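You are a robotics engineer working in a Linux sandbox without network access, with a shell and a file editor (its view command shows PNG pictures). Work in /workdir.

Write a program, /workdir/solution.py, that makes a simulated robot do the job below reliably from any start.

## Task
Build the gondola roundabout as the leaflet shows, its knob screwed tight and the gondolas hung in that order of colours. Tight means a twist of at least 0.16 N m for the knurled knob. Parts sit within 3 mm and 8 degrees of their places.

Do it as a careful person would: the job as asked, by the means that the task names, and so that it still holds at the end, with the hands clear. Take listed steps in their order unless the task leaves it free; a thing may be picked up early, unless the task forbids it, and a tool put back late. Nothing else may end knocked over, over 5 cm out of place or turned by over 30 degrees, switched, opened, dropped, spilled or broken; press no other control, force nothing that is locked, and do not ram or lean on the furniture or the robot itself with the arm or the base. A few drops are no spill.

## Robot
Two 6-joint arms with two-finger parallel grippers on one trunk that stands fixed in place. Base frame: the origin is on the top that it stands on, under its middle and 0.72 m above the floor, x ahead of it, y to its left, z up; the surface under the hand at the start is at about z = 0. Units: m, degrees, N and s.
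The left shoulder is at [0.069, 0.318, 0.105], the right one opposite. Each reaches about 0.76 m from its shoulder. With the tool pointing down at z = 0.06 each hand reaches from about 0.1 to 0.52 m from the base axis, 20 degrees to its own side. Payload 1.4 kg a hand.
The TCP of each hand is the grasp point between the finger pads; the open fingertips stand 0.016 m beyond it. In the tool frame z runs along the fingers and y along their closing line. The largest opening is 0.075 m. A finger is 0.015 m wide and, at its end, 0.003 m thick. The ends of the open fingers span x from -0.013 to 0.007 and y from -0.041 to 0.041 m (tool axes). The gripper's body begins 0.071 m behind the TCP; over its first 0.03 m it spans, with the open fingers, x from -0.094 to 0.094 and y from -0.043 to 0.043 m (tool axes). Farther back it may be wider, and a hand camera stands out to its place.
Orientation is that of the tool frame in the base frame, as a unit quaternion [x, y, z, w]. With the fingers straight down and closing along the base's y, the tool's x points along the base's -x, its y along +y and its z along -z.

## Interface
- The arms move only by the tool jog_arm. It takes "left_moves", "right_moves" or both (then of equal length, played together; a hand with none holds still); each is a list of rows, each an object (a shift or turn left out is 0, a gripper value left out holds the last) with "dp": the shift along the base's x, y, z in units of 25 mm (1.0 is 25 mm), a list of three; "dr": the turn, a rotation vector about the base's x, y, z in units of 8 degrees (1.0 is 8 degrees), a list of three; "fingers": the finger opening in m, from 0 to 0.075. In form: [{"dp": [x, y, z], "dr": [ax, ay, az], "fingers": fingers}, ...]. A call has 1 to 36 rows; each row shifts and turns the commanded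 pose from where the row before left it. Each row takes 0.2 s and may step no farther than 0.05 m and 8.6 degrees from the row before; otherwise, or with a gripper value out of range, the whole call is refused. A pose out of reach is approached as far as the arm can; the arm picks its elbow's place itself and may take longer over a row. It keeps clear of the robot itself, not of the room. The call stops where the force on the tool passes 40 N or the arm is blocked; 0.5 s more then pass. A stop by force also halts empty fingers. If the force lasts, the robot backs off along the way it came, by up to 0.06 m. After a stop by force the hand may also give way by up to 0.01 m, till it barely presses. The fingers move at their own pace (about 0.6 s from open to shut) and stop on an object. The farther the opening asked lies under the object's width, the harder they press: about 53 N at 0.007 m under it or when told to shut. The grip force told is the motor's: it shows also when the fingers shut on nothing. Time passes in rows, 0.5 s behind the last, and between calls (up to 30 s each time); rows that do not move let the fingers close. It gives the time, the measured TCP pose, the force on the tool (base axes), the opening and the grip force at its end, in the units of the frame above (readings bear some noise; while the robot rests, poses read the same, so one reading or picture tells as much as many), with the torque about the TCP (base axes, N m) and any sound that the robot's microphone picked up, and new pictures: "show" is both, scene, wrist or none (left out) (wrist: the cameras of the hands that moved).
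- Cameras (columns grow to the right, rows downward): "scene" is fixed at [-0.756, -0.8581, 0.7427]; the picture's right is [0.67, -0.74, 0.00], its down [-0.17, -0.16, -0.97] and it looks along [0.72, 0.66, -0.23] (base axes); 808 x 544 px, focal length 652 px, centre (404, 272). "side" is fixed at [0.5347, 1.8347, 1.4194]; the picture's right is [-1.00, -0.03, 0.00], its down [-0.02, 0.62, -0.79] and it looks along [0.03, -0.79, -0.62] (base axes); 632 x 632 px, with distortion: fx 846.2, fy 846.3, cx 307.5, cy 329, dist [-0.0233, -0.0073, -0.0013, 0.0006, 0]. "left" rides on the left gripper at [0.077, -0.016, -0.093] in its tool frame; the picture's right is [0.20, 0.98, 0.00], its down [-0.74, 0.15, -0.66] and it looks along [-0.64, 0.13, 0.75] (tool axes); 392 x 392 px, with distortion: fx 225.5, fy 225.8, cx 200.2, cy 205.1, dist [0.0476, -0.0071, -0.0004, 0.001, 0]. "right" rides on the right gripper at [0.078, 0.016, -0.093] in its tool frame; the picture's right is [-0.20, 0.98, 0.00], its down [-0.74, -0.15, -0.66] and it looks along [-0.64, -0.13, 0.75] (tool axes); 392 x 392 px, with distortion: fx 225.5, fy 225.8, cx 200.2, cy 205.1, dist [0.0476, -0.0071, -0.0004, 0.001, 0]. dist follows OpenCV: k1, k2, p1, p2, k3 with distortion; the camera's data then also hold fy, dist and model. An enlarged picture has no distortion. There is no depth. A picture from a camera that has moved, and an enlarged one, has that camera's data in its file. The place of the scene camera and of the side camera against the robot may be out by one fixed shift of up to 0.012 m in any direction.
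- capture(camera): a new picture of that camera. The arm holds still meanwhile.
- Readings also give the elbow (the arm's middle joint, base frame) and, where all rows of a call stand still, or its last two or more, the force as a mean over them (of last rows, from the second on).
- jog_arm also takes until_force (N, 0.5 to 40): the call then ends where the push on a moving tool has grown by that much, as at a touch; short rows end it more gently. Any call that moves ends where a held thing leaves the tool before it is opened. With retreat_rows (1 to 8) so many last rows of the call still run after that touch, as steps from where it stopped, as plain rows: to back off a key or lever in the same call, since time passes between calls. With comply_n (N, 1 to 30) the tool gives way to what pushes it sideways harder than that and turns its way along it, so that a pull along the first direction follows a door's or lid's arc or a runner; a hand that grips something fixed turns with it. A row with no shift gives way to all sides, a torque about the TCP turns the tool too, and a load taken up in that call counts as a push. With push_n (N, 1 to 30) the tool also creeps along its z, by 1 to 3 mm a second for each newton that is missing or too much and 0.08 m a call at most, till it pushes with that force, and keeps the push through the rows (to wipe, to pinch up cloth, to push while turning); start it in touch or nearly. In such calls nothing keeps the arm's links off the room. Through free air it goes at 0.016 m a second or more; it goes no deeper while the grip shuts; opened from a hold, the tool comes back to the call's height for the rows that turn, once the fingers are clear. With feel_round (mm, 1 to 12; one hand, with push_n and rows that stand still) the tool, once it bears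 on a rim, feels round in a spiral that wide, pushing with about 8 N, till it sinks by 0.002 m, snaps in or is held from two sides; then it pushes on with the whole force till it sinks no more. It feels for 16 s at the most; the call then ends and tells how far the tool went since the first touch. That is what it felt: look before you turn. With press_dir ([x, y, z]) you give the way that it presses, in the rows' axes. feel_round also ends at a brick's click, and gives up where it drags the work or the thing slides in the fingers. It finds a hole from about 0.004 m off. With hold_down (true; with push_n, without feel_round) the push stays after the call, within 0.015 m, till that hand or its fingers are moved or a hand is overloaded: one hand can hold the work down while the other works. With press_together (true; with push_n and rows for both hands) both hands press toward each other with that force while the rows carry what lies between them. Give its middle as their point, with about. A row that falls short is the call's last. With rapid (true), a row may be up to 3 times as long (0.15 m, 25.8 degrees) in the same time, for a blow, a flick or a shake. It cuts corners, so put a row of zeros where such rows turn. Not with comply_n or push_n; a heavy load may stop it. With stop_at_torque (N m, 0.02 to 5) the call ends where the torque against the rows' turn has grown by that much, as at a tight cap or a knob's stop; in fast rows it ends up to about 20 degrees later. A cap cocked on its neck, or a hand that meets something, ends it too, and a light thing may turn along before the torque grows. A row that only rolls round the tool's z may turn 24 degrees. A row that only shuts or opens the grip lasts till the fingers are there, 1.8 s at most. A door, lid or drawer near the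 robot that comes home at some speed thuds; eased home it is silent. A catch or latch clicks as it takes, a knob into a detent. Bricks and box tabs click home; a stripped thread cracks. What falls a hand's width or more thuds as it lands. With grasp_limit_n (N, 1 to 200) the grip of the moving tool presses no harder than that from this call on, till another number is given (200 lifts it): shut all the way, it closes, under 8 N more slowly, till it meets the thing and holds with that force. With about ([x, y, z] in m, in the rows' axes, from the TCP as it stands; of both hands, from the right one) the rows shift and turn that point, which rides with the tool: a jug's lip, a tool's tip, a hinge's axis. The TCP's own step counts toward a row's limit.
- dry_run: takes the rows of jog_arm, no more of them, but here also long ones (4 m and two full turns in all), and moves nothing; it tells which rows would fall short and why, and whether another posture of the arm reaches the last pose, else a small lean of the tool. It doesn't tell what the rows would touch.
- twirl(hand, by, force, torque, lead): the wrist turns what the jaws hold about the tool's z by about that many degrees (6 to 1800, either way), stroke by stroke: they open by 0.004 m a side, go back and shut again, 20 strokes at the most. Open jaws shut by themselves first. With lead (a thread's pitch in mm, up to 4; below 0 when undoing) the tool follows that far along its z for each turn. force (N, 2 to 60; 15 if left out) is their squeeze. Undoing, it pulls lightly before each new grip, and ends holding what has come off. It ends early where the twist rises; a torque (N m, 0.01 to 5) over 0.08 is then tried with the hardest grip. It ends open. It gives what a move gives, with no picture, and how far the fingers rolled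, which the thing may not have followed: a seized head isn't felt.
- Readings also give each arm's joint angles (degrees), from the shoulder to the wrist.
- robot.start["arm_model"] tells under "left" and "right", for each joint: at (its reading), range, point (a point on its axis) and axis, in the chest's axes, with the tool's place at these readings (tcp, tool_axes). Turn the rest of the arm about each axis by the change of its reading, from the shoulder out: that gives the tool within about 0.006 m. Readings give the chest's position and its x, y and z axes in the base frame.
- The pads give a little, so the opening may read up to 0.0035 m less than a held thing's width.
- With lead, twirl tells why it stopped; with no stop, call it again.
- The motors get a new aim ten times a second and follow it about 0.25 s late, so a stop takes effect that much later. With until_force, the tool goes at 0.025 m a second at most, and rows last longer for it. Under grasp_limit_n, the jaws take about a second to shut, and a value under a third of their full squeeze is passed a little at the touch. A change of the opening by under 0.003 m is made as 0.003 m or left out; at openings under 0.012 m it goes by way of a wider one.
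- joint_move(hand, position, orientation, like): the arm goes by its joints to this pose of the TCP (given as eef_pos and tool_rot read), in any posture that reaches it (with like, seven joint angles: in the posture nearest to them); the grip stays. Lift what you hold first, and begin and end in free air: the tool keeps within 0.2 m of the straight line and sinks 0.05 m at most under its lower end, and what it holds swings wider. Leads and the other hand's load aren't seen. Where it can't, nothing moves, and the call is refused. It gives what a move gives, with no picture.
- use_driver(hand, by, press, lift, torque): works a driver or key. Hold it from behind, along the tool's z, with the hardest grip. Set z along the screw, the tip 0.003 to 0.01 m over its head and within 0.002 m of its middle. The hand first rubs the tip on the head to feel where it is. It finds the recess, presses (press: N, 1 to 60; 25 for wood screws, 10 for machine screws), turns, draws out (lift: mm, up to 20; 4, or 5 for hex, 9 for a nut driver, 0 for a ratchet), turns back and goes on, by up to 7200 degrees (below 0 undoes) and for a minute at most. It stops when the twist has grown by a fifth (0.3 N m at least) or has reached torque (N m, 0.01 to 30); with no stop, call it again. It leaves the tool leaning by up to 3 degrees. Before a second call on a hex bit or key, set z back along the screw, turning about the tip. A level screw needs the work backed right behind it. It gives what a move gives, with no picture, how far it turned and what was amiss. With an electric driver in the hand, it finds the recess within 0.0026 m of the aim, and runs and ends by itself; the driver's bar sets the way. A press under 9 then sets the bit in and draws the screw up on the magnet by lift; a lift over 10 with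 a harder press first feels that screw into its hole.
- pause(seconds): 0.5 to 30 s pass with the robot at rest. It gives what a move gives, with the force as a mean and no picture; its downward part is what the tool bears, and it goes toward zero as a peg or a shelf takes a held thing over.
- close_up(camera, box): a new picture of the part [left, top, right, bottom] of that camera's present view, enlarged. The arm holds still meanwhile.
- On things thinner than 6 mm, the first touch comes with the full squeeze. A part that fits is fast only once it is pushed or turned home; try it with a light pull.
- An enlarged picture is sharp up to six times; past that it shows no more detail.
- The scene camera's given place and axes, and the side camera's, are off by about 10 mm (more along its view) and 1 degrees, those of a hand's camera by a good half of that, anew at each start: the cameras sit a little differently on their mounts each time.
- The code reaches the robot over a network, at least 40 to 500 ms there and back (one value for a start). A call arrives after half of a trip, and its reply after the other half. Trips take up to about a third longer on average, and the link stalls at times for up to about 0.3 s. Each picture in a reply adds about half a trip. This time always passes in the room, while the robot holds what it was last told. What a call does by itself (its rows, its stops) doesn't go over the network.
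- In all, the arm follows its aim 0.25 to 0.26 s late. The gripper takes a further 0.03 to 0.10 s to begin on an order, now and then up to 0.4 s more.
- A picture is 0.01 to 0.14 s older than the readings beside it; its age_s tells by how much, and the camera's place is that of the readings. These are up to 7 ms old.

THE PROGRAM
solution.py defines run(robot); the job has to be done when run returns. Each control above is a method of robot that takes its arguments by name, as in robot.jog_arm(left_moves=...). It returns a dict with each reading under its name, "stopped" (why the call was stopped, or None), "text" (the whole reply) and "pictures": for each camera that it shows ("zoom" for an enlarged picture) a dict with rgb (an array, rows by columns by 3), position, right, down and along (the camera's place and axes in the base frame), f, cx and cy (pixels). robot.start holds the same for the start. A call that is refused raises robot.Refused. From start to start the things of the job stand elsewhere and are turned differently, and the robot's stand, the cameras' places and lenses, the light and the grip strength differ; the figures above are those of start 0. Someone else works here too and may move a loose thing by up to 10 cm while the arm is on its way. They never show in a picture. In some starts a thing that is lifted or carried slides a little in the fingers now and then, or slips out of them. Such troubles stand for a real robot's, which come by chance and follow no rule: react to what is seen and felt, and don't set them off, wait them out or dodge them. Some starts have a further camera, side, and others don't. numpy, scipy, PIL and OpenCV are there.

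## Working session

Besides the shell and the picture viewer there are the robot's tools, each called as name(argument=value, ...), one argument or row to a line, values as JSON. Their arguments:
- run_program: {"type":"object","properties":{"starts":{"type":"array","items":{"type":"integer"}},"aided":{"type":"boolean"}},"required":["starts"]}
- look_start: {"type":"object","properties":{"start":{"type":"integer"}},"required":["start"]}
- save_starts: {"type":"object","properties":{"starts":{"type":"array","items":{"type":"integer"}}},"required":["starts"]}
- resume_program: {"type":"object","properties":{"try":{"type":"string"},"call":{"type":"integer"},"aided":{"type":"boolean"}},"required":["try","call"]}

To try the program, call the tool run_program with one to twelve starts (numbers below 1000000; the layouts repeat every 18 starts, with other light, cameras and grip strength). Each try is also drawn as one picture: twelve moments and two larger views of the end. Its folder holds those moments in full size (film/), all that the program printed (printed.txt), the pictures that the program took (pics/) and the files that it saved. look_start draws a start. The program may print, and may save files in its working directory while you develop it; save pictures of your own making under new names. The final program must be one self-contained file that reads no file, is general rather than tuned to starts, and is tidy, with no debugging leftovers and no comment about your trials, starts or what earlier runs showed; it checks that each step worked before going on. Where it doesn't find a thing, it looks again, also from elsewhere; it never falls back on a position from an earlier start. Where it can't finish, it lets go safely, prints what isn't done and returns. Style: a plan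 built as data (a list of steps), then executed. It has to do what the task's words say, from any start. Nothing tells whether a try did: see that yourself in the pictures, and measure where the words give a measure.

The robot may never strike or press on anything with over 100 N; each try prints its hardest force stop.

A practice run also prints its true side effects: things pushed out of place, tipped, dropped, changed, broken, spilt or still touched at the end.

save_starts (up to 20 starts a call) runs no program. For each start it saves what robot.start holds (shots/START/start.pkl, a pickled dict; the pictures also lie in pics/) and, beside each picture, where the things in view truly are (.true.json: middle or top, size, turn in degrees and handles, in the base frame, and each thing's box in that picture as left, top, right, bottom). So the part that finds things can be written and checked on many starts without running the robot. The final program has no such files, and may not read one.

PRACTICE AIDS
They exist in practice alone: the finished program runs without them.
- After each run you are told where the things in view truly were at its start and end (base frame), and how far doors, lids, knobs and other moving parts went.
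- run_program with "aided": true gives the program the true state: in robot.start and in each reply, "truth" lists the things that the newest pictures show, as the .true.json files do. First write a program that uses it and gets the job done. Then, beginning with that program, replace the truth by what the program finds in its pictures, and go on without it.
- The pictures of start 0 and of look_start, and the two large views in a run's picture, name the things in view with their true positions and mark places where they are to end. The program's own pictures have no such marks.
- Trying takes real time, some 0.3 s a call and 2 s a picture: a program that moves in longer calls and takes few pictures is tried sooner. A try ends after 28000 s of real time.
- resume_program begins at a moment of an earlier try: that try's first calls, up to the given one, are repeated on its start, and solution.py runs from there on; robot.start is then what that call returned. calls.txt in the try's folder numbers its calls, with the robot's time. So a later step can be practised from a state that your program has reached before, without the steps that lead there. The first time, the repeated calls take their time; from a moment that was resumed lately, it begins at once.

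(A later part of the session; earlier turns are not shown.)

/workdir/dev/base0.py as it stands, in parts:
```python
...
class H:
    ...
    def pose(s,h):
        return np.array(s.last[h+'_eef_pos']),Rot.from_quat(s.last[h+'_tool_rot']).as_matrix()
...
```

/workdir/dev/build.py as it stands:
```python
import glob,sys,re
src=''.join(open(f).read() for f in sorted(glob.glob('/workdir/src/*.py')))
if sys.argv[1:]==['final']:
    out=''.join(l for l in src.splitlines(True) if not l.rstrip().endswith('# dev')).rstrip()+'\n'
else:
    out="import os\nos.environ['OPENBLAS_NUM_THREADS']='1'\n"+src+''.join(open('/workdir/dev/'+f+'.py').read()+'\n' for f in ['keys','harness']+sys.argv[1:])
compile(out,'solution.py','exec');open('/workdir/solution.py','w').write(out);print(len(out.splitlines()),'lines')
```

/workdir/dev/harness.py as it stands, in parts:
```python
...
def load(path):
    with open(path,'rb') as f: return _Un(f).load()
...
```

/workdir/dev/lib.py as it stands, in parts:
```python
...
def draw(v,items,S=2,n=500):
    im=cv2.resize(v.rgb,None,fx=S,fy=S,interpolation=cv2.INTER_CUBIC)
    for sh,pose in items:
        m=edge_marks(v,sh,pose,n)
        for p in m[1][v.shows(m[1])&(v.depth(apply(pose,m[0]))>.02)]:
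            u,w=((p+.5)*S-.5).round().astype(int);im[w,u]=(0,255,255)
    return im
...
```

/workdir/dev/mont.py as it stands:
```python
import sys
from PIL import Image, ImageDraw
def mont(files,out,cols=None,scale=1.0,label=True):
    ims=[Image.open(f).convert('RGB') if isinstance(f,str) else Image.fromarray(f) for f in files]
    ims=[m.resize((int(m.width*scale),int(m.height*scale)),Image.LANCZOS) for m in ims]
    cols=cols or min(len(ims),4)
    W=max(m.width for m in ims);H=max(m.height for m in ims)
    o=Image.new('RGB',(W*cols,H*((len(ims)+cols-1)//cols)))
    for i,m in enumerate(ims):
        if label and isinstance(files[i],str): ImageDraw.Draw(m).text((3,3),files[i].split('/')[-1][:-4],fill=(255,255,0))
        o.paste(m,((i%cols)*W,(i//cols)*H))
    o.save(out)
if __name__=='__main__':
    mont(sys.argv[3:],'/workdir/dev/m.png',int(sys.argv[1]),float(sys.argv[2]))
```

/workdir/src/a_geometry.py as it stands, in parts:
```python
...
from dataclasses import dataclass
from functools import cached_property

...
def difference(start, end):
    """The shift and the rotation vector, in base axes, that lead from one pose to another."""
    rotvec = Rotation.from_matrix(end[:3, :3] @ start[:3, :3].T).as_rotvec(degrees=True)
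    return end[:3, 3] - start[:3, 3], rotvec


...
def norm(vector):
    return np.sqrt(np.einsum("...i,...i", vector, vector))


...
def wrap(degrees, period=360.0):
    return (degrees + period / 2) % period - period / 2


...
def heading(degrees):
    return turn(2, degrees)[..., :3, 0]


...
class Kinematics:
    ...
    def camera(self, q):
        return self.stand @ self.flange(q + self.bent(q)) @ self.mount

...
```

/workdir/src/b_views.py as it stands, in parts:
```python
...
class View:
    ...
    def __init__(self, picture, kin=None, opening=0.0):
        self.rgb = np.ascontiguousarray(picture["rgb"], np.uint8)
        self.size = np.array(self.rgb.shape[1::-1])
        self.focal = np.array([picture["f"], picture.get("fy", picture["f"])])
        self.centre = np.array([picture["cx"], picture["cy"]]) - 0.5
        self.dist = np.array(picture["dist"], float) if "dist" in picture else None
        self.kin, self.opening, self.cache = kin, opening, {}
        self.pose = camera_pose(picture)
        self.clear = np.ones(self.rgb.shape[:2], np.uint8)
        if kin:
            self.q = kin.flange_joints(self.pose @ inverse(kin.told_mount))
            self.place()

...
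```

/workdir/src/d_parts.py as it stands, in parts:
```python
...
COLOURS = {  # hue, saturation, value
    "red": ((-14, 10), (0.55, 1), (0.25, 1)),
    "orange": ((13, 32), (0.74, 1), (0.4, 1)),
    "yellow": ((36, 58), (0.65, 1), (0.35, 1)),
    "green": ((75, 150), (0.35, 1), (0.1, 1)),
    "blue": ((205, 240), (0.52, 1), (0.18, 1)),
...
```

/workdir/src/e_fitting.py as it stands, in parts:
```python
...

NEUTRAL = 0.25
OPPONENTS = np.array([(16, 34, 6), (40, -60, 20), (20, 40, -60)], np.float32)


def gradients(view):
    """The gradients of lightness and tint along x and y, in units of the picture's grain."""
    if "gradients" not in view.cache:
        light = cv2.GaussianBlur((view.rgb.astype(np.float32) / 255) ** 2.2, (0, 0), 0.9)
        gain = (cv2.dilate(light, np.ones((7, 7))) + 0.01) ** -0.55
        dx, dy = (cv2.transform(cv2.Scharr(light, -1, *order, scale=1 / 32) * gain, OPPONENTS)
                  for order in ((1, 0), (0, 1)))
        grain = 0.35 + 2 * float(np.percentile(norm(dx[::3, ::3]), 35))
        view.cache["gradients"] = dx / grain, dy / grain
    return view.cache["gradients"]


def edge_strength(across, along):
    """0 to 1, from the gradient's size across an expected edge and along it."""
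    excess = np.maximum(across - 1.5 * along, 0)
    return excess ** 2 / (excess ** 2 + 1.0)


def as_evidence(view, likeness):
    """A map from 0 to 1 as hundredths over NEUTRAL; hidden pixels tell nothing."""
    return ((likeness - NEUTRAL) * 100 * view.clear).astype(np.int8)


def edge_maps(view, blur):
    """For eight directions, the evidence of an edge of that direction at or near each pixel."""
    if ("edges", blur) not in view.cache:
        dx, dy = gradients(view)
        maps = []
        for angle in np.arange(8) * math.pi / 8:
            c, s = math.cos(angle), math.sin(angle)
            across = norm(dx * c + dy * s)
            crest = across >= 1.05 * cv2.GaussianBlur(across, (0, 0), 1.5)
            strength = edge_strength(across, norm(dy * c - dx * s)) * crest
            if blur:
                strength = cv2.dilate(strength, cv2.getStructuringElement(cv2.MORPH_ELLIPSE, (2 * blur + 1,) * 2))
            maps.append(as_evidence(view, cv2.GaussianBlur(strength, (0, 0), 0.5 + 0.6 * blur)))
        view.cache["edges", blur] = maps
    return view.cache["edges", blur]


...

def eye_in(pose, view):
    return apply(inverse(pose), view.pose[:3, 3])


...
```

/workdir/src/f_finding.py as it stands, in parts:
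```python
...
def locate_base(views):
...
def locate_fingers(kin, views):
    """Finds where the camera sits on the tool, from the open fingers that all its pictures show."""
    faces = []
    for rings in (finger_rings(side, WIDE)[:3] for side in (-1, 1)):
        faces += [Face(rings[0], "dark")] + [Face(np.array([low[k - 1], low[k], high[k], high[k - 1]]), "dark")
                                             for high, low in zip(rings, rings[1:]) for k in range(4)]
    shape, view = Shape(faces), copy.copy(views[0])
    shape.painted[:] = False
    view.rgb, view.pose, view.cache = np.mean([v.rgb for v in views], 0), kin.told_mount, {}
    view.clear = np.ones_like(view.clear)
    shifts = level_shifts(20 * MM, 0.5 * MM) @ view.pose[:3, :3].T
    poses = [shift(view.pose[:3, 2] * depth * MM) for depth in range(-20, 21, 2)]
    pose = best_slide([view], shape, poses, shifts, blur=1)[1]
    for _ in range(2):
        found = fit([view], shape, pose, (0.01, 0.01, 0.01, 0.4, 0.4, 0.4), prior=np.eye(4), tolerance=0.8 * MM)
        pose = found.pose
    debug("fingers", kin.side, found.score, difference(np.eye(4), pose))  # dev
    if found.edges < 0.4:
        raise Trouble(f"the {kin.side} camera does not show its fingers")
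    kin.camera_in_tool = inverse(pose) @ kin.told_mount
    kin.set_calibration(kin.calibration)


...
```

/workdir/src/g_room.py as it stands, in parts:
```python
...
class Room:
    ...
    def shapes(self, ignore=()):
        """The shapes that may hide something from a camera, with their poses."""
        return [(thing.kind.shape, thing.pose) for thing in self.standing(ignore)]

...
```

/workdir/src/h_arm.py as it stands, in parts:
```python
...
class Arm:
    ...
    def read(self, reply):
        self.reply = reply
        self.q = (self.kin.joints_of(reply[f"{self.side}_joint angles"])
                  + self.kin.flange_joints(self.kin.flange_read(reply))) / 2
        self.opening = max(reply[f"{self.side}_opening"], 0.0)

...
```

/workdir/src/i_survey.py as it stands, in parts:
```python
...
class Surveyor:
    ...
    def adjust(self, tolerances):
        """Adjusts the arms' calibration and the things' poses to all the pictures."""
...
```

run_program(
  starts=[1],
)

```text
start 1: the program ran to its end; ended at 298 s after 100 calls; force stops 0; side effects: none; picture: runs/015_start1/film.png
truly, at the start (base frame, m): roundabout base middle [0.26, 0.195, 0.098], turned -90.0 degrees; toy fir middle [0.403, 0.565, 0.044], turned 150.0 degrees; toy fir middle [0.403, 0.482, 0.044], turned -42.0 degrees; red slalom flag middle [0.365, 0.414, 0.041], turned -90.0 degrees; blue slalom flag middle [0.365, 0.346, 0.041], turned -90.0 degrees; station house middle [0.124, 0.555, 0.023], turned -109.0 degrees; station roof middle [0.18, 0.44, 0.02], turned -90.0 degrees; long mast sleeve middle [0.207, 0.337, 0.027], turned -117.0 degrees; short mast sleeve middle [0.192, -0.201, 0.021], turned -66.0 degrees; bearing ring middle [0.151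, -0.172, 0.014], turned -78.0 degrees; lift wheel middle [0.285, -0.324, 0.021], turned -93.0 degrees; red gondola middle [0.321, 0.359, 0.046], turned -91.0 degrees; yellow gondola middle [0.253, -0.145, 0.046], turned 25.0 degrees; blue gondola middle [0.258, 0.583, 0.046], turned 151.0 degrees; green gondola middle [0.325, -0.135, 0.046], turned 48.0 degrees; orange gondola middle [0.481, 0.346, 0.017], turned -90.0 degrees
truly, at the end (base frame, m): roundabout base middle [0.26, 0.195, 0.098], turned -90.0 degrees; toy fir middle [0.403, 0.565, 0.044], turned 150.0 degrees; toy fir middle [0.403, 0.482, 0.044], turned -42.0 degrees; red slalom flag middle [0.365, 0.414, 0.041], turned -90.0 degrees; blue slalom flag middle [0.365, 0.346, 0.041], turned -90.0 degrees; station house middle [0.124, 0.555, 0.023], turned -109.0 degrees; station roof middle [0.18, 0.44, 0.02], turned -90.0 degrees; long mast sleeve middle [0.207, 0.337, 0.027], turned -117.0 degrees; bearing ring middle [0.151, -0.172, 0.014], turned -78.0 degrees; lift wheel middle [0.285, -0.324, 0.021], turned -93.0 degrees; red gondola middle [0.321, 0.359, 0.046], turned -91.0 degrees; yellow gondola middle [0.253, -0.145, 0.046], turned 25.0 degrees; blue gondola middle [0.258, 0.583, 0.046], turned 151.0 degrees; green gondola middle [0.325, -0.135, 0.046], turned 48.0 degrees; orange gondola middle [0.481, 0.346, 0.017], turned -90.0 degrees; purple gondola middle [0.31, 0.474, 0.046], turned -64.0 degrees
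```

```bash
cd /workdir && cat runs/015_start*/log.txt | cut -c1-220 | grep -v '^    \|^left\|^right_'; cd dev; cat > t11.py <<'E'
from lib import *
S=load(f'/workdir/runs/015_start1/survey.pkl');V=S.views
print(S.room.base.pose[:3,3],S.room.tray.pose[:3,3],[k.calibration for k in S.kins])
print(np.std([np.concatenate(difference(v.pose,v.kin.camera(v.q))) for v in V],0)*[1e3,1e3,1e3,1,1,1])
mont([draw(v,S.room.shapes(),1) for v in V],'m.png',7,.6)
E
python3 t11.py
```

```text
[6 t10 c2] raise_hands 0
[18 t47 c3] fingers left 0.808 (array([ 0.001, -0.001, -0.001]), array([-0.398, -0.384,  0.048]))
[33 t98 c4] fingers right 0.81 (array([-0.006,  0.002,  0.003]), array([ 0.413, -0.363, -0.189]))
[35 t106 c6] find_bearings 10
[57 t179 c11] calibrate_arms 18
[100 t298 c22] look_over_table 33
[100 t298 c22] 267188
[0.257 0.196 0.009] [0.258 0.196 0.009] [array([ 0.002,  0.002, -0.002,  0.068, -0.704,  0.   ,  0.003,  0.062,  0.002,  0.812, -0.141, -0.87 , -0.   , -0.001, -0.   , -0.38 ,  0.047,  0.28 , -0.193, -0.36 ]), array([-0.002, -0.002, -0.002, -0.372, -0.401,  0.002,  0.165, -0.158, -0.291,  0.072, -0.244,  1.958,  0.   ,  0.   ,  0.   ,  0.337, -0.277, -0.055, -0.417, -0.271])]
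[0.531 0.467 0.398 0.121 0.078 0.113]
```

View /workdir/dev/m.png

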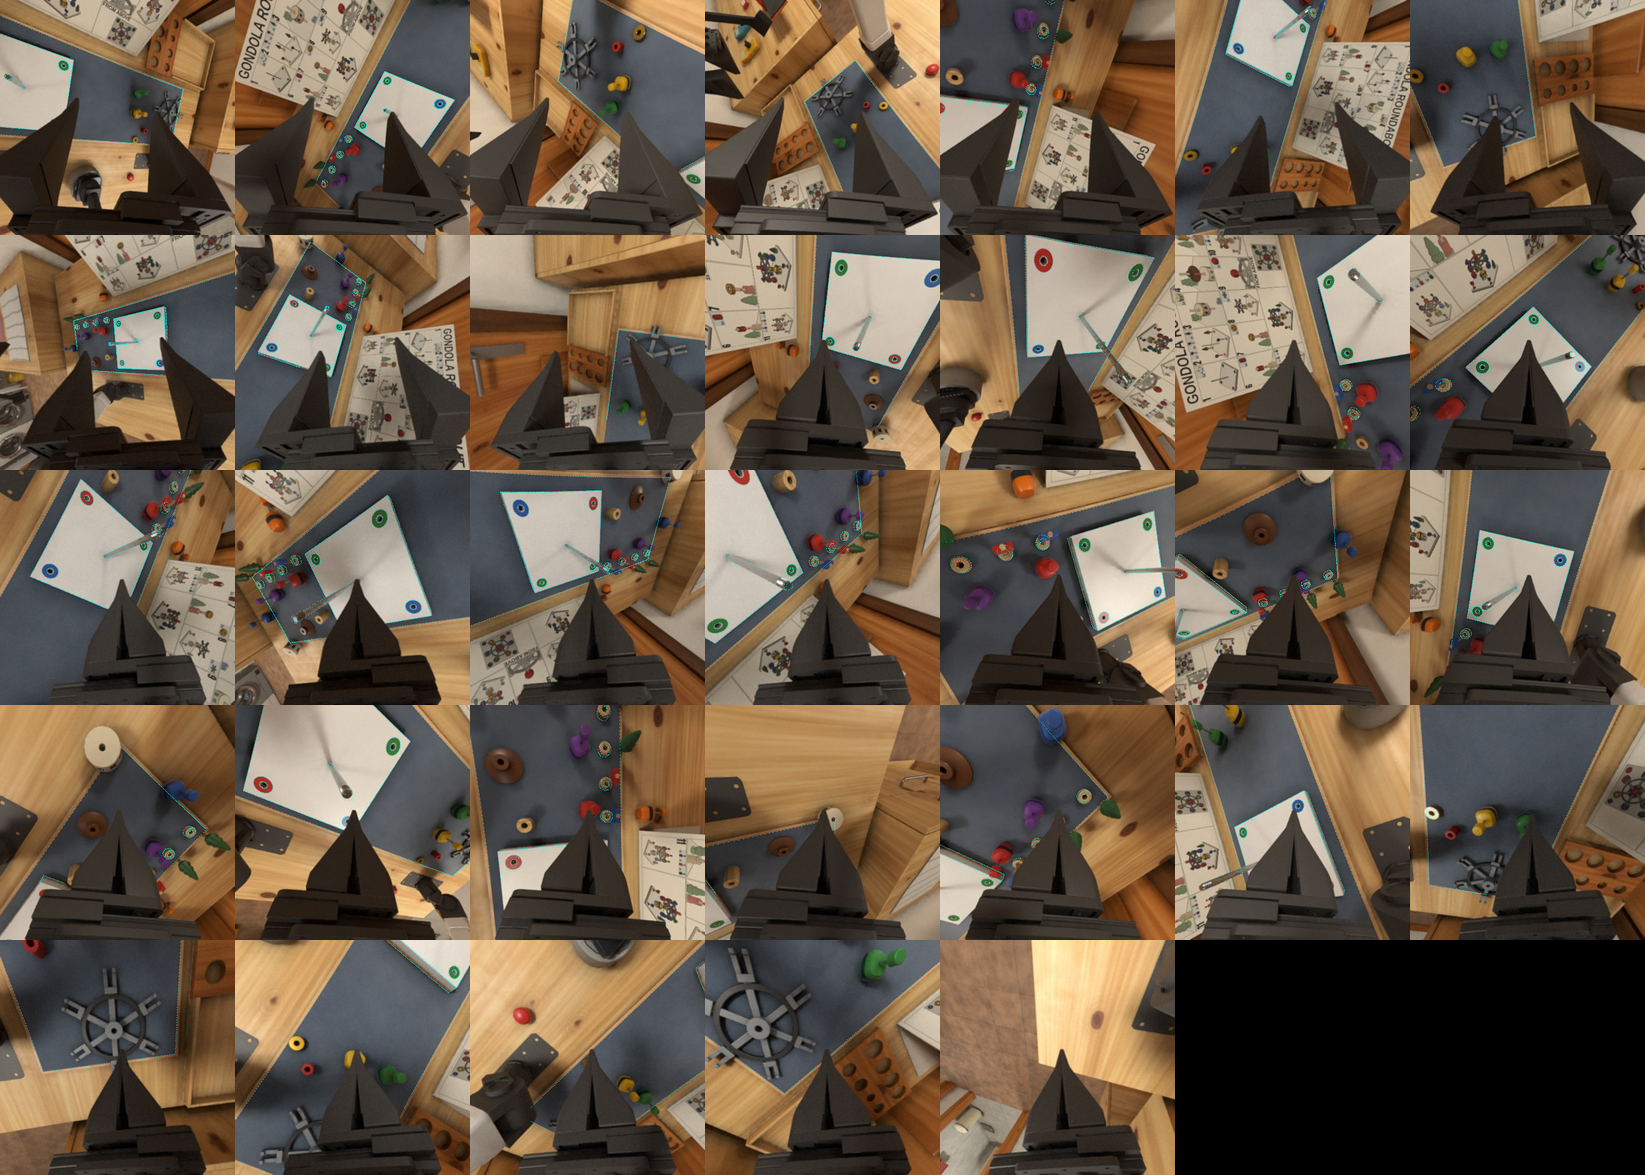

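```bash
cd /workdir && python3 - <<'E'
p='src/e_fitting.py';s=open(p).read()
a=s.index('def gradients');b=s.index('def edge_strength')
s=s[:a]+'''@lru_cache(8)
def gradients(view):
    """The gradients of lightness and tint along x and y, in units of the picture's grain."""
    light = cv2.GaussianBlur(cv2.LUT(view.rgb, LINEAR_LIGHT), (0, 0), 0.9)
    gain = (cv2.dilate(light, np.ones((7, 7))) + 0.01) ** -0.55
    dx, dy = (cv2.transform(cv2.Scharr(light, -1, *order, scale=1 / 32) * gain, OPPONENTS) for order in ((1, 0), (0, 1)))
    grain = 0.35 + 2 * float(np.percentile(norm(dx[::3, ::3]), 35))
    return dx / grain, dy / grain


'''+s[b:]
a=s.index('def edge_maps');b=s.index('def eye_in')
s=s[:a]+'''@lru_cache(24)
def edge_maps(view, blur):
    """For eight directions, the evidence of an edge of that direction at or near each pixel."""
    dx, dy = gradients(view)
    xx, xy, yy = (np.einsum("ijk,ijk->ij", a, b) for a, b in ((dx, dx), (dx, dy), (dy, dy)))
    sizes = [np.sqrt(np.abs(xx * c * c + 2 * xy * c * s + yy * s * s)) for c, s, _ in heading(np.arange(8) * 22.5).tolist()]
    maps = []
    for k, across in enumerate(sizes):
        crest = across >= 1.05 * cv2.GaussianBlur(across, (0, 0), 1.5)
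        strength = edge_strength(across, sizes[k - 4]) * crest
        strength = cv2.dilate(strength, cv2.getStructuringElement(cv2.MORPH_ELLIPSE, (2 * blur + 1,) * 2))
        maps.append(as_evidence(view, cv2.GaussianBlur(strength, (0, 0), 0.5 + 0.6 * blur)))
    return maps


@lru_cache(100)
def colour_map(view, colour):
    """The evidence that each pixel has a colour of COLOURS."""
    hsv = cv2.cvtColor(cv2.GaussianBlur(view.rgb, (0, 0), 0.7), cv2.COLOR_RGB2HSV_FULL)
    low, high = np.transpose(COLOURS[colour])
    away = np.arange(256)[:, None] * (360 / 256, 1 / 255, 1 / 255) - (low + high) / 2
    off = np.maximum(np.abs(wrap(away)) - (high - low) / 2, 0) / (4.0, 0.07, 0.08)
    hue, saturation, value = cv2.split(cv2.LUT(hsv, np.exp(-off[None] ** 2 / 2).astype(np.float32)))
    return as_evidence(view, hue * saturation * value)


'''+s[b:]
s=s.replace("NEUTRAL = 0.25\n","NEUTRAL = 0.25\nLINEAR_LIGHT = np.linspace(0, 1, 256, dtype=np.float32) ** 2.2\n")
open(p,'w').write(s)
p='src/a_geometry.py';s=open(p).read();s=s.replace("import cached_property","import cached_property, lru_cache");open(p,'w').write(s)
p='src/b_views.py';s=open(p).read();s=s.replace("self.kin, self.opening, self.cache = kin, opening, {}","self.kin, self.opening = kin, opening");open(p,'w').write(s)
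p='src/f_finding.py';s=open(p).read();s=s.replace("view.rgb, view.pose, view.cache = np.mean([v.rgb for v in views], 0), kin.told_mount, {}","view.rgb, view.pose = np.mean([v.rgb for v in views], 0).astype(np.uint8), kin.told_mount");open(p,'w').write(s)
E
cd dev; python3 - <<'E'
from lib import *
S=load(f'/workdir/runs/015_start1/survey.pkl');V=S.views;t=time.time();print(locate_base(V[:10])[:3,3],time.time()-t);S.adjust([.001]);print(time.time()-t)
E
python3 build.py x3
```

```text
[0.257 0.196 0.009] 2.4738504886627197
4.716384410858154
1540 lines
```

run_program(
  starts=[0,2,5,6,8,11,14,16],
)

```text
start 0: the program ran to its end; ended at 310 s after 97 calls; force stops 0; side effects: none; picture: runs/016_start0/film.png
truly, at the start (base frame, m): roundabout base middle [0.31, 0.345, 0.098], turned -90.0 degrees; toy fir middle [0.444, 0.721, 0.044], turned 26.0 degrees; toy fir middle [0.377, 0.502, 0.044], turned -14.0 degrees; red slalom flag middle [0.415, 0.564, 0.041], turned -90.0 degrees; blue slalom flag middle [0.415, 0.496, 0.041], turned -90.0 degrees; station house middle [0.256, 0.725, 0.024], turned 24.0 degrees; station roof middle [0.23, 0.59, 0.02], turned -90.0 degrees; long mast sleeve middle [0.245, 0.532, 0.027], turned -157.0 degrees; short mast sleeve middle [0.216, -0.194, 0.021], turned 81.0 degrees; bearing ring middle [0.236, -0.018, 0.014], turned 102.0 degrees; lift wheel middle [0.353, -0.212, 0.021], turned 88.0 degrees; red gondola middle [0.454, 0.623, 0.046], turned 91.0 degrees; yellow gondola middle [0.288, 0.048, 0.046], turned -111.0 degrees; blue gondola middle [0.342, 0.653, 0.046], turned -29.0 degrees; green gondola middle [0.283, 0.206, 0.046], turned 71.0 degrees; orange gondola middle [0.311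, 0.584, 0.046], turned 113.0 degrees
truly, at the end (base frame, m): roundabout base middle [0.31, 0.345, 0.098], turned -90.0 degrees; toy fir middle [0.444, 0.721, 0.044], turned 26.0 degrees; toy fir middle [0.377, 0.502, 0.044], turned -14.0 degrees; red slalom flag middle [0.415, 0.564, 0.041], turned -90.0 degrees; blue slalom flag middle [0.415, 0.496, 0.041], turned -90.0 degrees; station house middle [0.256, 0.725, 0.024], turned 24.0 degrees; station roof middle [0.23, 0.59, 0.02], turned -90.0 degrees; long mast sleeve middle [0.245, 0.532, 0.027], turned -157.0 degrees; short mast sleeve middle [0.216, -0.194, 0.021], turned 81.0 degrees; bearing ring middle [0.236, -0.018, 0.014], turned 102.0 degrees; lift wheel middle [0.353, -0.212, 0.021], turned 88.0 degrees; red gondola middle [0.454, 0.623, 0.046], turned 91.0 degrees; yellow gondola middle [0.288, 0.048, 0.046], turned -111.0 degrees; blue gondola middle [0.342, 0.653, 0.046], turned -29.0 degrees; green gondola middle [0.283, 0.206, 0.046], turned 71.0 degrees; orange gondola middle [0.311, 0.584, 0.046], turned 113.0 degrees

start 2: the program ran to its end; ended at 308 s after 98 calls; force stops 0; side effects: none; picture: runs/016_start2/film.png
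truly, at the start (base frame, m): roundabout base middle [0.36, 0.145, 0.098], turned -90.0 degrees; toy fir middle [0.519, 0.489, 0.035], turned 86.0 degrees; toy fir middle [0.519, 0.436, 0.035], turned 26.0 degrees; red slalom flag middle [0.465, 0.364, 0.041], turned -90.0 degrees; blue slalom flag middle [0.465, 0.296, 0.041], turned -90.0 degrees; station house middle [0.362, 0.412, 0.024], turned 104.0 degrees; station roof middle [0.28, 0.39, 0.02], turned -90.0 degrees; long mast sleeve middle [0.28, 0.305, 0.027], turned -90.0 degrees; short mast sleeve middle [0.201, -0.275, 0.01], turned 102.0 degrees; bearing ring middle [0.272, -0.323, 0.014], turned -105.0 degrees; lift wheel middle [0.412, -0.393, 0.021], turned 92.0 degrees; red gondola middle [0.447, 0.461, 0.046], turned -28.0 degrees; yellow gondola middle [0.317, -0.156, 0.046], turned -118.0 degrees; blue gondola middle [0.36, 0.601, 0.017], turned 3.0 degrees; green gondola middle [0.429, -0.21, 0.046], turned 142.0 degrees; orange gondola middle [0.506, 0.376, 0.046], turned -102.0 degrees
truly, at the end (base frame, m): roundabout base middle [0.36, 0.145, 0.098], turned -90.0 degrees; toy fir middle [0.519, 0.489, 0.035], turned 86.0 degrees; toy fir middle [0.519, 0.436, 0.035], turned 26.0 degrees; red slalom flag middle [0.465, 0.364, 0.041], turned -90.0 degrees; blue slalom flag middle [0.465, 0.296, 0.041], turned -90.0 degrees; station house middle [0.362, 0.412, 0.024], turned 104.0 degrees; station roof middle [0.28, 0.39, 0.02], turned -90.0 degrees; long mast sleeve middle [0.28, 0.305, 0.027], turned -90.0 degrees; short mast sleeve middle [0.201, -0.275, 0.01], turned 102.0 degrees; bearing ring middle [0.272, -0.323, 0.014], turned -105.0 degrees; lift wheel middle [0.412, -0.393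, 0.021], turned 92.0 degrees; red gondola middle [0.447, 0.461, 0.046], turned -28.0 degrees; yellow gondola middle [0.317, -0.156, 0.046], turned -118.0 degrees; blue gondola middle [0.36, 0.601, 0.017], turned 3.0 degrees; green gondola middle [0.429, -0.21, 0.046], turned 142.0 degrees; orange gondola middle [0.506, 0.376, 0.046], turned -102.0 degrees

start 5: the program ran to its end; ended at 301 s after 99 calls; force stops 0; side effects: none; picture: runs/016_start5/film.png
truly, at the start (base frame, m): roundabout base middle [0.26, 0.195, 0.098], turned -90.0 degrees; toy fir middle [0.49, 0.324, 0.014], turned 92.0 degrees; toy fir middle [0.311, 0.562, 0.044], turned 152.0 degrees; red slalom flag middle [0.365, 0.414, 0.041], turned -90.0 degrees; blue slalom flag middle [0.365, 0.346, 0.041], turned -90.0 degrees; station house middle [0.14, 0.552, 0.024], turned 161.0 degrees; station roof middle [0.18, 0.44, 0.02], turned -90.0 degrees; long mast sleeve middle [0.197, 0.351, 0.027], turned 7.0 degrees; short mast sleeve middle [0.201, -0.222, 0.021], turned 108.0 degrees; bearing ring middle [-0.046, -0.208, 0.005], turned -147.0 degrees; lift wheel middle [0.31, -0.29, 0.021], turned -90.0 degrees; red gondola middle [0.3, 0.448, 0.046], turned -23.0 degrees; yellow gondola middle [0.241, -0.145, 0.046], turned -126.0 degrees; blue gondola middle [0.246, 0.584, 0.046], turned -129.0 degrees; green gondola middle [0.373, -0.151, 0.046], turned -150.0 degrees; orange gondola middle [0.484, 0.378, 0.017], turned -93.0 degrees
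truly, at the end (base frame, m): roundabout base middle [0.26, 0.195, 0.098], turned -90.0 degrees; toy fir middle [0.49, 0.324, 0.014], turned 92.0 degrees; toy fir middle [0.311, 0.562, 0.044], turned 152.0 degrees; red slalom flag middle [0.365, 0.414, 0.041], turned -90.0 degrees; blue slalom flag middle [0.365, 0.346, 0.041], turned -90.0 degrees; station house middle [0.14, 0.552, 0.024], turned 161.0 degrees; station roof middle [0.18, 0.44, 0.02], turned -90.0 degrees; long mast sleeve middle [0.197, 0.351, 0.027], turned 7.0 degrees; short mast sleeve middle [0.201, -0.222, 0.021], turned 108.0 degrees; bearing ring middle [-0.046, -0.208, 0.005], turned -147.0 degrees; lift wheel middle [0.31, -0.29, 0.021], turned -90.0 degrees; red gondola middle [0.3, 0.448, 0.046], turned -23.0 degrees; yellow gondola middle [0.241, -0.145, 0.046], turned -126.0 degrees; blue gondola middle [0.246, 0.584, 0.046], turned -129.0 degrees; green gondola middle [0.373, -0.151, 0.046], turned -150.0 degrees; orange gondola middle [0.484, 0.378, 0.017], turned -93.0 degrees

start 6: the program ran to its end; ended at 320 s after 99 calls; force stops 0; side effects: none; picture: runs/016_start6/film.png
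truly, at the start (base frame, m): roundabout base middle [0.36, 0.295, 0.098], turned -90.0 degrees; toy fir middle [0.427, 0.644, 0.044], turned -23.0 degrees; toy fir middle [0.451, 0.559, 0.044], turned 2.0 degrees; red slalom flag middle [0.465, 0.514, 0.041], turned -90.0 degrees; blue slalom flag middle [0.465, 0.446, 0.041], turned -90.0 degrees; station house middle [0.277, 0.683, 0.024], turned 22.0 degrees; station roof middle [0.313, 0.541, 0.02], turned 82.0 degrees; long mast sleeve middle [0.307, 0.443, 0.027], turned -171.0 degrees; short mast sleeve middle [0.157, -0.154, 0.012], turned 26.0 degrees; bearing ring middle [0.261, -0.057, 0.014], turned 26.0 degrees; lift wheel middle [0.417, -0.285, 0.021], turned -100.0 degrees; red gondola middle [0.59, 0.641, 0.017], turned 88.0 degrees; yellow gondola middle [0.11, -0.007, 0.037], turned 55.0 degrees; blue gondola middle [0.328, 0.608, 0.046], turned -21.0 degrees; green gondola middle [0.451, -0.11, 0.046], turned -78.0 degrees; orange gondola middle [0.581, 0.486, 0.017], turned -85.0 degrees
truly, at the end (base frame, m): roundabout base middle [0.36, 0.295, 0.098], turned -90.0 degrees; toy fir middle [0.427, 0.644, 0.044], turned -23.0 degrees; toy fir middle [0.451, 0.559, 0.044], turned 2.0 degrees; red slalom flag middle [0.465, 0.514, 0.041], turned -90.0 degrees; blue slalom flag middle [0.465, 0.446, 0.041], turned -90.0 degrees; station house middle [0.277, 0.683, 0.024], turned 22.0 degrees; station roof middle [0.313, 0.541, 0.02], turned 82.0 degrees; long mast sleeve middle [0.307, 0.443, 0.027], turned -171.0 degrees; short mast sleeve middle [0.157, -0.154, 0.012], turned 26.0 degrees; lift wheel middle [0.417, -0.285, 0.021], turned -100.0 degrees; red gondola middle [0.59, 0.641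, 0.017], turned 88.0 degrees; yellow gondola middle [0.11, -0.007, 0.037], turned 55.0 degrees; blue gondola middle [0.328, 0.608, 0.046], turned -21.0 degrees; green gondola middle [0.451, -0.11, 0.046], turned -78.0 degrees; orange gondola middle [0.581, 0.486, 0.017], turned -85.0 degrees; purple gondola middle [0.422, 0.487, 0.046], turned 147.0 degrees

start 8: the program ran to its end; ended at 309 s after 91 calls; force stops 0; side effects: none; picture: runs/016_start8/film.png
truly, at the start (base frame, m): roundabout base middle [0.36, 0.195, 0.098], turned -90.0 degrees; toy fir middle [0.482, 0.554, 0.044], turned 107.0 degrees; toy fir middle [0.501, 0.495, 0.044], turned 141.0 degrees; red slalom flag middle [0.465, 0.414, 0.041], turned -90.0 degrees; blue slalom flag middle [0.465, 0.346, 0.041], turned -90.0 degrees; station house middle [0.402, 0.464, 0.024], turned -41.0 degrees; station roof middle [0.314, 0.461, 0.02], turned 179.0 degrees; long mast sleeve middle [0.28, 0.355, 0.027], turned -90.0 degrees; short mast sleeve middle [0.201, -0.133, 0.01], turned -90.0 degrees; bearing ring middle [0.136, -0.245, 0.005], turned 36.0 degrees; lift wheel middle [0.4, -0.38, 0.021], turned 14.0 degrees; red gondola middle [0.558, 0.38, 0.017], turned 102.0 degrees; yellow gondola middle [0.35, -0.157, 0.046], turned 71.0 degrees; blue gondola middle [0.286, 0.564, 0.046], turned 3.0 degrees; green gondola middle [0.486, -0.19, 0.046], turned 12.0 degrees; orange gondola middle [0.425, 0.373, 0.046], turned -170.0 degrees
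truly, at the end (base frame, m): roundabout base middle [0.36, 0.195, 0.098], turned -90.0 degrees; toy fir middle [0.482, 0.554, 0.044], turned 107.0 degrees; toy fir middle [0.501, 0.495, 0.044], turned 141.0 degrees; red slalom flag middle [0.465, 0.414, 0.041], turned -90.0 degrees; blue slalom flag middle [0.465, 0.346, 0.041], turned -90.0 degrees; station house middle [0.402, 0.464, 0.024], turned -41.0 degrees; station roof middle [0.314, 0.461, 0.02], turned 179.0 degrees; long mast sleeve middle [0.28, 0.355, 0.027], turned -90.0 degrees; short mast sleeve middle [0.201, -0.133, 0.01], turned -90.0 degrees; bearing ring middle [0.136, -0.245, 0.005], turned 36.0 degrees; lift wheel middle [0.4, -0.38, 0.021], turned 14.0 degrees; red gondola middle [0.558, 0.38, 0.017], turned 102.0 degrees; yellow gondola middle [0.35, -0.157, 0.046], turned 71.0 degrees; blue gondola middle [0.286, 0.564, 0.046], turned 3.0 degrees; green gondola middle [0.486, -0.19, 0.046], turned 12.0 degrees; orange gondola middle [0.425, 0.373, 0.046], turned -170.0 degrees

start 11: the program ran to its end; ended at 308 s after 100 calls; force stops 0; side effects: none; picture: runs/016_start11/film.png
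truly, at the start (base frame, m): roundabout base middle [0.26, 0.195, 0.098], turned -90.0 degrees; toy fir middle [0.351, 0.561, 0.044], turned 40.0 degrees; toy fir middle [0.485, 0.567, 0.014], turned -112.0 degrees; red slalom flag middle [0.365, 0.414, 0.041], turned -90.0 degrees; blue slalom flag middle [0.365, 0.346, 0.041], turned -90.0 degrees; station house middle [0.17, 0.568, 0.024], turned -99.0 degrees; station roof middle [0.18, 0.44, 0.02], turned -90.0 degrees; long mast sleeve middle [0.18, 0.355, 0.027], turned -90.0 degrees; short mast sleeve middle [0.139, -0.193, 0.021], turned -142.0 degrees; bearing ring middle [0.133, -0.368, 0.014], turned -21.0 degrees; lift wheel middle [0.313, -0.32, 0.021], turned 92.0 degrees; red gondola middle [0.283, 0.433, 0.046], turned 96.0 degrees; yellow gondola middle [0.258, -0.194, 0.046], turned 172.0 degrees; blue gondola middle [0.252, 0.546, 0.046], turned 60.0 degrees; green gondola middle [0.357, -0.143, 0.046], turned 162.0 degrees; orange gondola middle [0.275, 0.485, 0.046], turned -90.0 degrees
truly, at the end (base frame, m): roundabout base middle [0.26, 0.195, 0.098], turned -90.0 degrees; toy fir middle [0.351, 0.561, 0.044], turned 40.0 degrees; toy fir middle [0.485, 0.567, 0.014], turned -112.0 degrees; red slalom flag middle [0.365, 0.414, 0.041], turned -90.0 degrees; blue slalom flag middle [0.365, 0.346, 0.041], turned -90.0 degrees; station house middle [0.17, 0.568, 0.024], turned -99.0 degrees; station roof middle [0.18, 0.44, 0.02], turned -90.0 degrees; long mast sleeve middle [0.18, 0.355, 0.027], turned -90.0 degrees; short mast sleeve middle [0.139, -0.193, 0.021], turned -142.0 degrees; bearing ring middle [0.133, -0.368, 0.014], turned -21.0 degrees; lift wheel middle [0.313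, -0.32, 0.021], turned 92.0 degrees; red gondola middle [0.283, 0.433, 0.046], turned 96.0 degrees; yellow gondola middle [0.258, -0.194, 0.046], turned 172.0 degrees; blue gondola middle [0.252, 0.546, 0.046], turned 60.0 degrees; green gondola middle [0.357, -0.143, 0.046], turned 162.0 degrees; orange gondola middle [0.275, 0.485, 0.046], turned -90.0 degrees

start 14: the program ran to its end; ended at 297 s after 96 calls; force stops 0; side effects: none; picture: runs/016_start14/film.png
truly, at the start (base frame, m): roundabout base middle [0.36, 0.195, 0.098], turned -90.0 degrees; toy fir middle [0.517, 0.523, 0.035], turned 88.0 degrees; toy fir middle [0.376, 0.664, 0.014], turned 53.0 degrees; red slalom flag middle [0.465, 0.414, 0.041], turned -90.0 degrees; blue slalom flag middle [0.465, 0.346, 0.041], turned -90.0 degrees; station house middle [0.295, 0.57, 0.024], turned 87.0 degrees; station roof middle [0.28, 0.44, 0.02], turned -90.0 degrees; long mast sleeve middle [0.299, 0.362, 0.027], turned 29.0 degrees; short mast sleeve middle [0.167, -0.202, 0.012], turned -165.0 degrees; bearing ring middle [0.22, -0.364, 0.009], turned -130.0 degrees; lift wheel middle [0.41, -0.29, 0.021], turned -90.0 degrees; red gondola middle [0.375, 0.415, 0.046], turned -90.0 degrees; yellow gondola middle [0.332, -0.133, 0.046], turned -72.0 degrees; blue gondola middle [0.435, 0.575, 0.046], turned -163.0 degrees; green gondola middle [0.328, 0.052, 0.046], turned -3.0 degrees; orange gondola middle [0.359, 0.504, 0.046], turned 95.0 degrees
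truly, at the end (base frame, m): roundabout base middle [0.36, 0.195, 0.098], turned -90.0 degrees; toy fir middle [0.517, 0.523, 0.035], turned 88.0 degrees; toy fir middle [0.376, 0.664, 0.014], turned 53.0 degrees; red slalom flag middle [0.465, 0.414, 0.041], turned -90.0 degrees; blue slalom flag middle [0.465, 0.346, 0.041], turned -90.0 degrees; station house middle [0.295, 0.57, 0.024], turned 87.0 degrees; station roof middle [0.28, 0.44, 0.02], turned -90.0 degrees; long mast sleeve middle [0.299, 0.362, 0.027], turned 29.0 degrees; short mast sleeve middle [0.167, -0.202, 0.012], turned -165.0 degrees; bearing ring middle [0.22, -0.364, 0.009], turned -130.0 degrees; lift wheel middle [0.41, -0.29, 0.021], turned -90.0 degrees; red gondola middle [0.375, 0.415, 0.046], turned -90.0 degrees; yellow gondola middle [0.332, -0.133, 0.046], turned -72.0 degrees; blue gondola middle [0.435, 0.575, 0.046], turned -163.0 degrees; green gondola middle [0.328, 0.052, 0.046], turned -3.0 degrees; orange gondola middle [0.359, 0.504, 0.046], turned 95.0 degrees

start 16: the program ran to its end; ended at 298 s after 97 calls; force stops 0; side effects: none; picture: runs/016_start16/film.png
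truly, at the start (base frame, m): roundabout base middle [0.31, 0.345, 0.098], turned -90.0 degrees; toy fir middle [0.448, 0.741, 0.035], turned 63.0 degrees; toy fir middle [0.469, 0.507, 0.035], turned -101.0 degrees; red slalom flag middle [0.415, 0.564, 0.041], turned -90.0 degrees; blue slalom flag middle [0.415, 0.496, 0.041], turned -90.0 degrees; station house middle [0.23, 0.748, 0.021], turned 41.0 degrees; station roof middle [0.23, 0.59, 0.02], turned -90.0 degrees; long mast sleeve middle [0.013, 0.541, 0.018], turned 123.0 degrees; short mast sleeve middle [0.145, -0.187, 0.012], turned 41.0 degrees; bearing ring middle [0.112, 0.0, 0.005], turned 6.0 degrees; lift wheel middle [0.295, -0.234, 0.021], turned 170.0 degrees; red gondola middle [0.459, 0.617, 0.046], turned 101.0 degrees; yellow gondola middle [0.305, 0.02, 0.046], turned -90.0 degrees; blue gondola middle [0.344, 0.698, 0.046], turned 170.0 degrees; green gondola middle [0.28, 0.071, 0.046], turned -84.0 degrees; orange gondola middle [0.358, 0.636, 0.046], turned 70.0 degrees
truly, at the end (base frame, m): roundabout base middle [0.31, 0.345, 0.098], turned -90.0 degrees; toy fir middle [0.448, 0.741, 0.035], turned 63.0 degrees; toy fir middle [0.469, 0.507, 0.035], turned -101.0 degrees; red slalom flag middle [0.415, 0.564, 0.041], turned -90.0 degrees; blue slalom flag middle [0.415, 0.496, 0.041], turned -90.0 degrees; station house middle [0.23, 0.748, 0.021], turned 41.0 degrees; station roof middle [0.23, 0.59, 0.02], turned -90.0 degrees; long mast sleeve middle [0.013, 0.541, 0.018], turned 123.0 degrees; short mast sleeve middle [0.145, -0.187, 0.012], turned 41.0 degrees; bearing ring middle [0.112, 0.0, 0.005], turned 6.0 degrees; lift wheel middle [0.295, -0.234, 0.021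], turned 170.0 degrees; red gondola middle [0.459, 0.617, 0.046], turned 101.0 degrees; yellow gondola middle [0.305, 0.02, 0.046], turned -90.0 degrees; blue gondola middle [0.344, 0.698, 0.046], turned 170.0 degrees; green gondola middle [0.28, 0.071, 0.046], turned -84.0 degrees; orange gondola middle [0.358, 0.636, 0.046], turned 70.0 degrees
```

```bash
cd /workdir && ls && wc -l src/*.py dev/*.py && ls runs | tail -20 && tail -15 runs/016_start0/log.txt
```

```text
dev
pics
runs
shots
solution.py
src
start0
   242 src/a_geometry.py
   150 src/b_views.py
   100 src/c_shapes.py
   193 src/d_parts.py
   203 src/e_fitting.py
   178 src/f_finding.py
    87 src/g_room.py
   239 src/h_arm.py
    92 src/i_survey.py
    31 dev/ba0.py
    25 dev/ba1.py
    32 dev/ba2.py
    50 dev/base0.py
     7 dev/build.py
    26 dev/dimfit.py
    57 dev/dims.py
    38 dev/harness.py
     1 dev/keys.py
    38 dev/kin.py
    15 dev/kin0.py
     6 dev/lay.py
    64 dev/lib.py
    14 dev/mont.py
    93 dev/sift_cal.py
    43 dev/sv.py
    10 dev/t1.py
    35 dev/t10.py
     5 dev/t11.py
    14 dev/t12.py
    15 dev/t13.py
     7 dev/t2.py
    19 dev/t3.py
    19 dev/t4.py
    14 dev/t5.py
    25 dev/t6.py
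    10 dev/t7.py
    30 dev/t8.py
    11 dev/t9.py
    42 dev/x1.py
    33 dev/x2.py
    12 dev/x3.py
     9 dev/xa.py
  2334 total
010_start1
010_start2
010_start3
011_start1
011_start2
011_start3
012_start0
013_start0
013_start5
014_start0
014_start5
015_start1
016_start0
016_start11
016_start14
016_start16
016_start2
016_start5
016_start6
016_start8
[6 t10 c1] raise_hands 0
[18 t49 c3] fingers left 0.837 (array([-0.006,  0.004,  0.004]), array([-0.403, -0.437,  0.024]))
[33 t102 c4] fingers right 0.853 (array([ 0.006, -0.006, -0.007]), array([0.258, 0.282, 0.062]))
[35 t111 c8] find_bearings 10
[57 t191 c15] calibrate_arms 18
[97 t310 c26] look_over_table 34
[97 t310 c26] 236812
```

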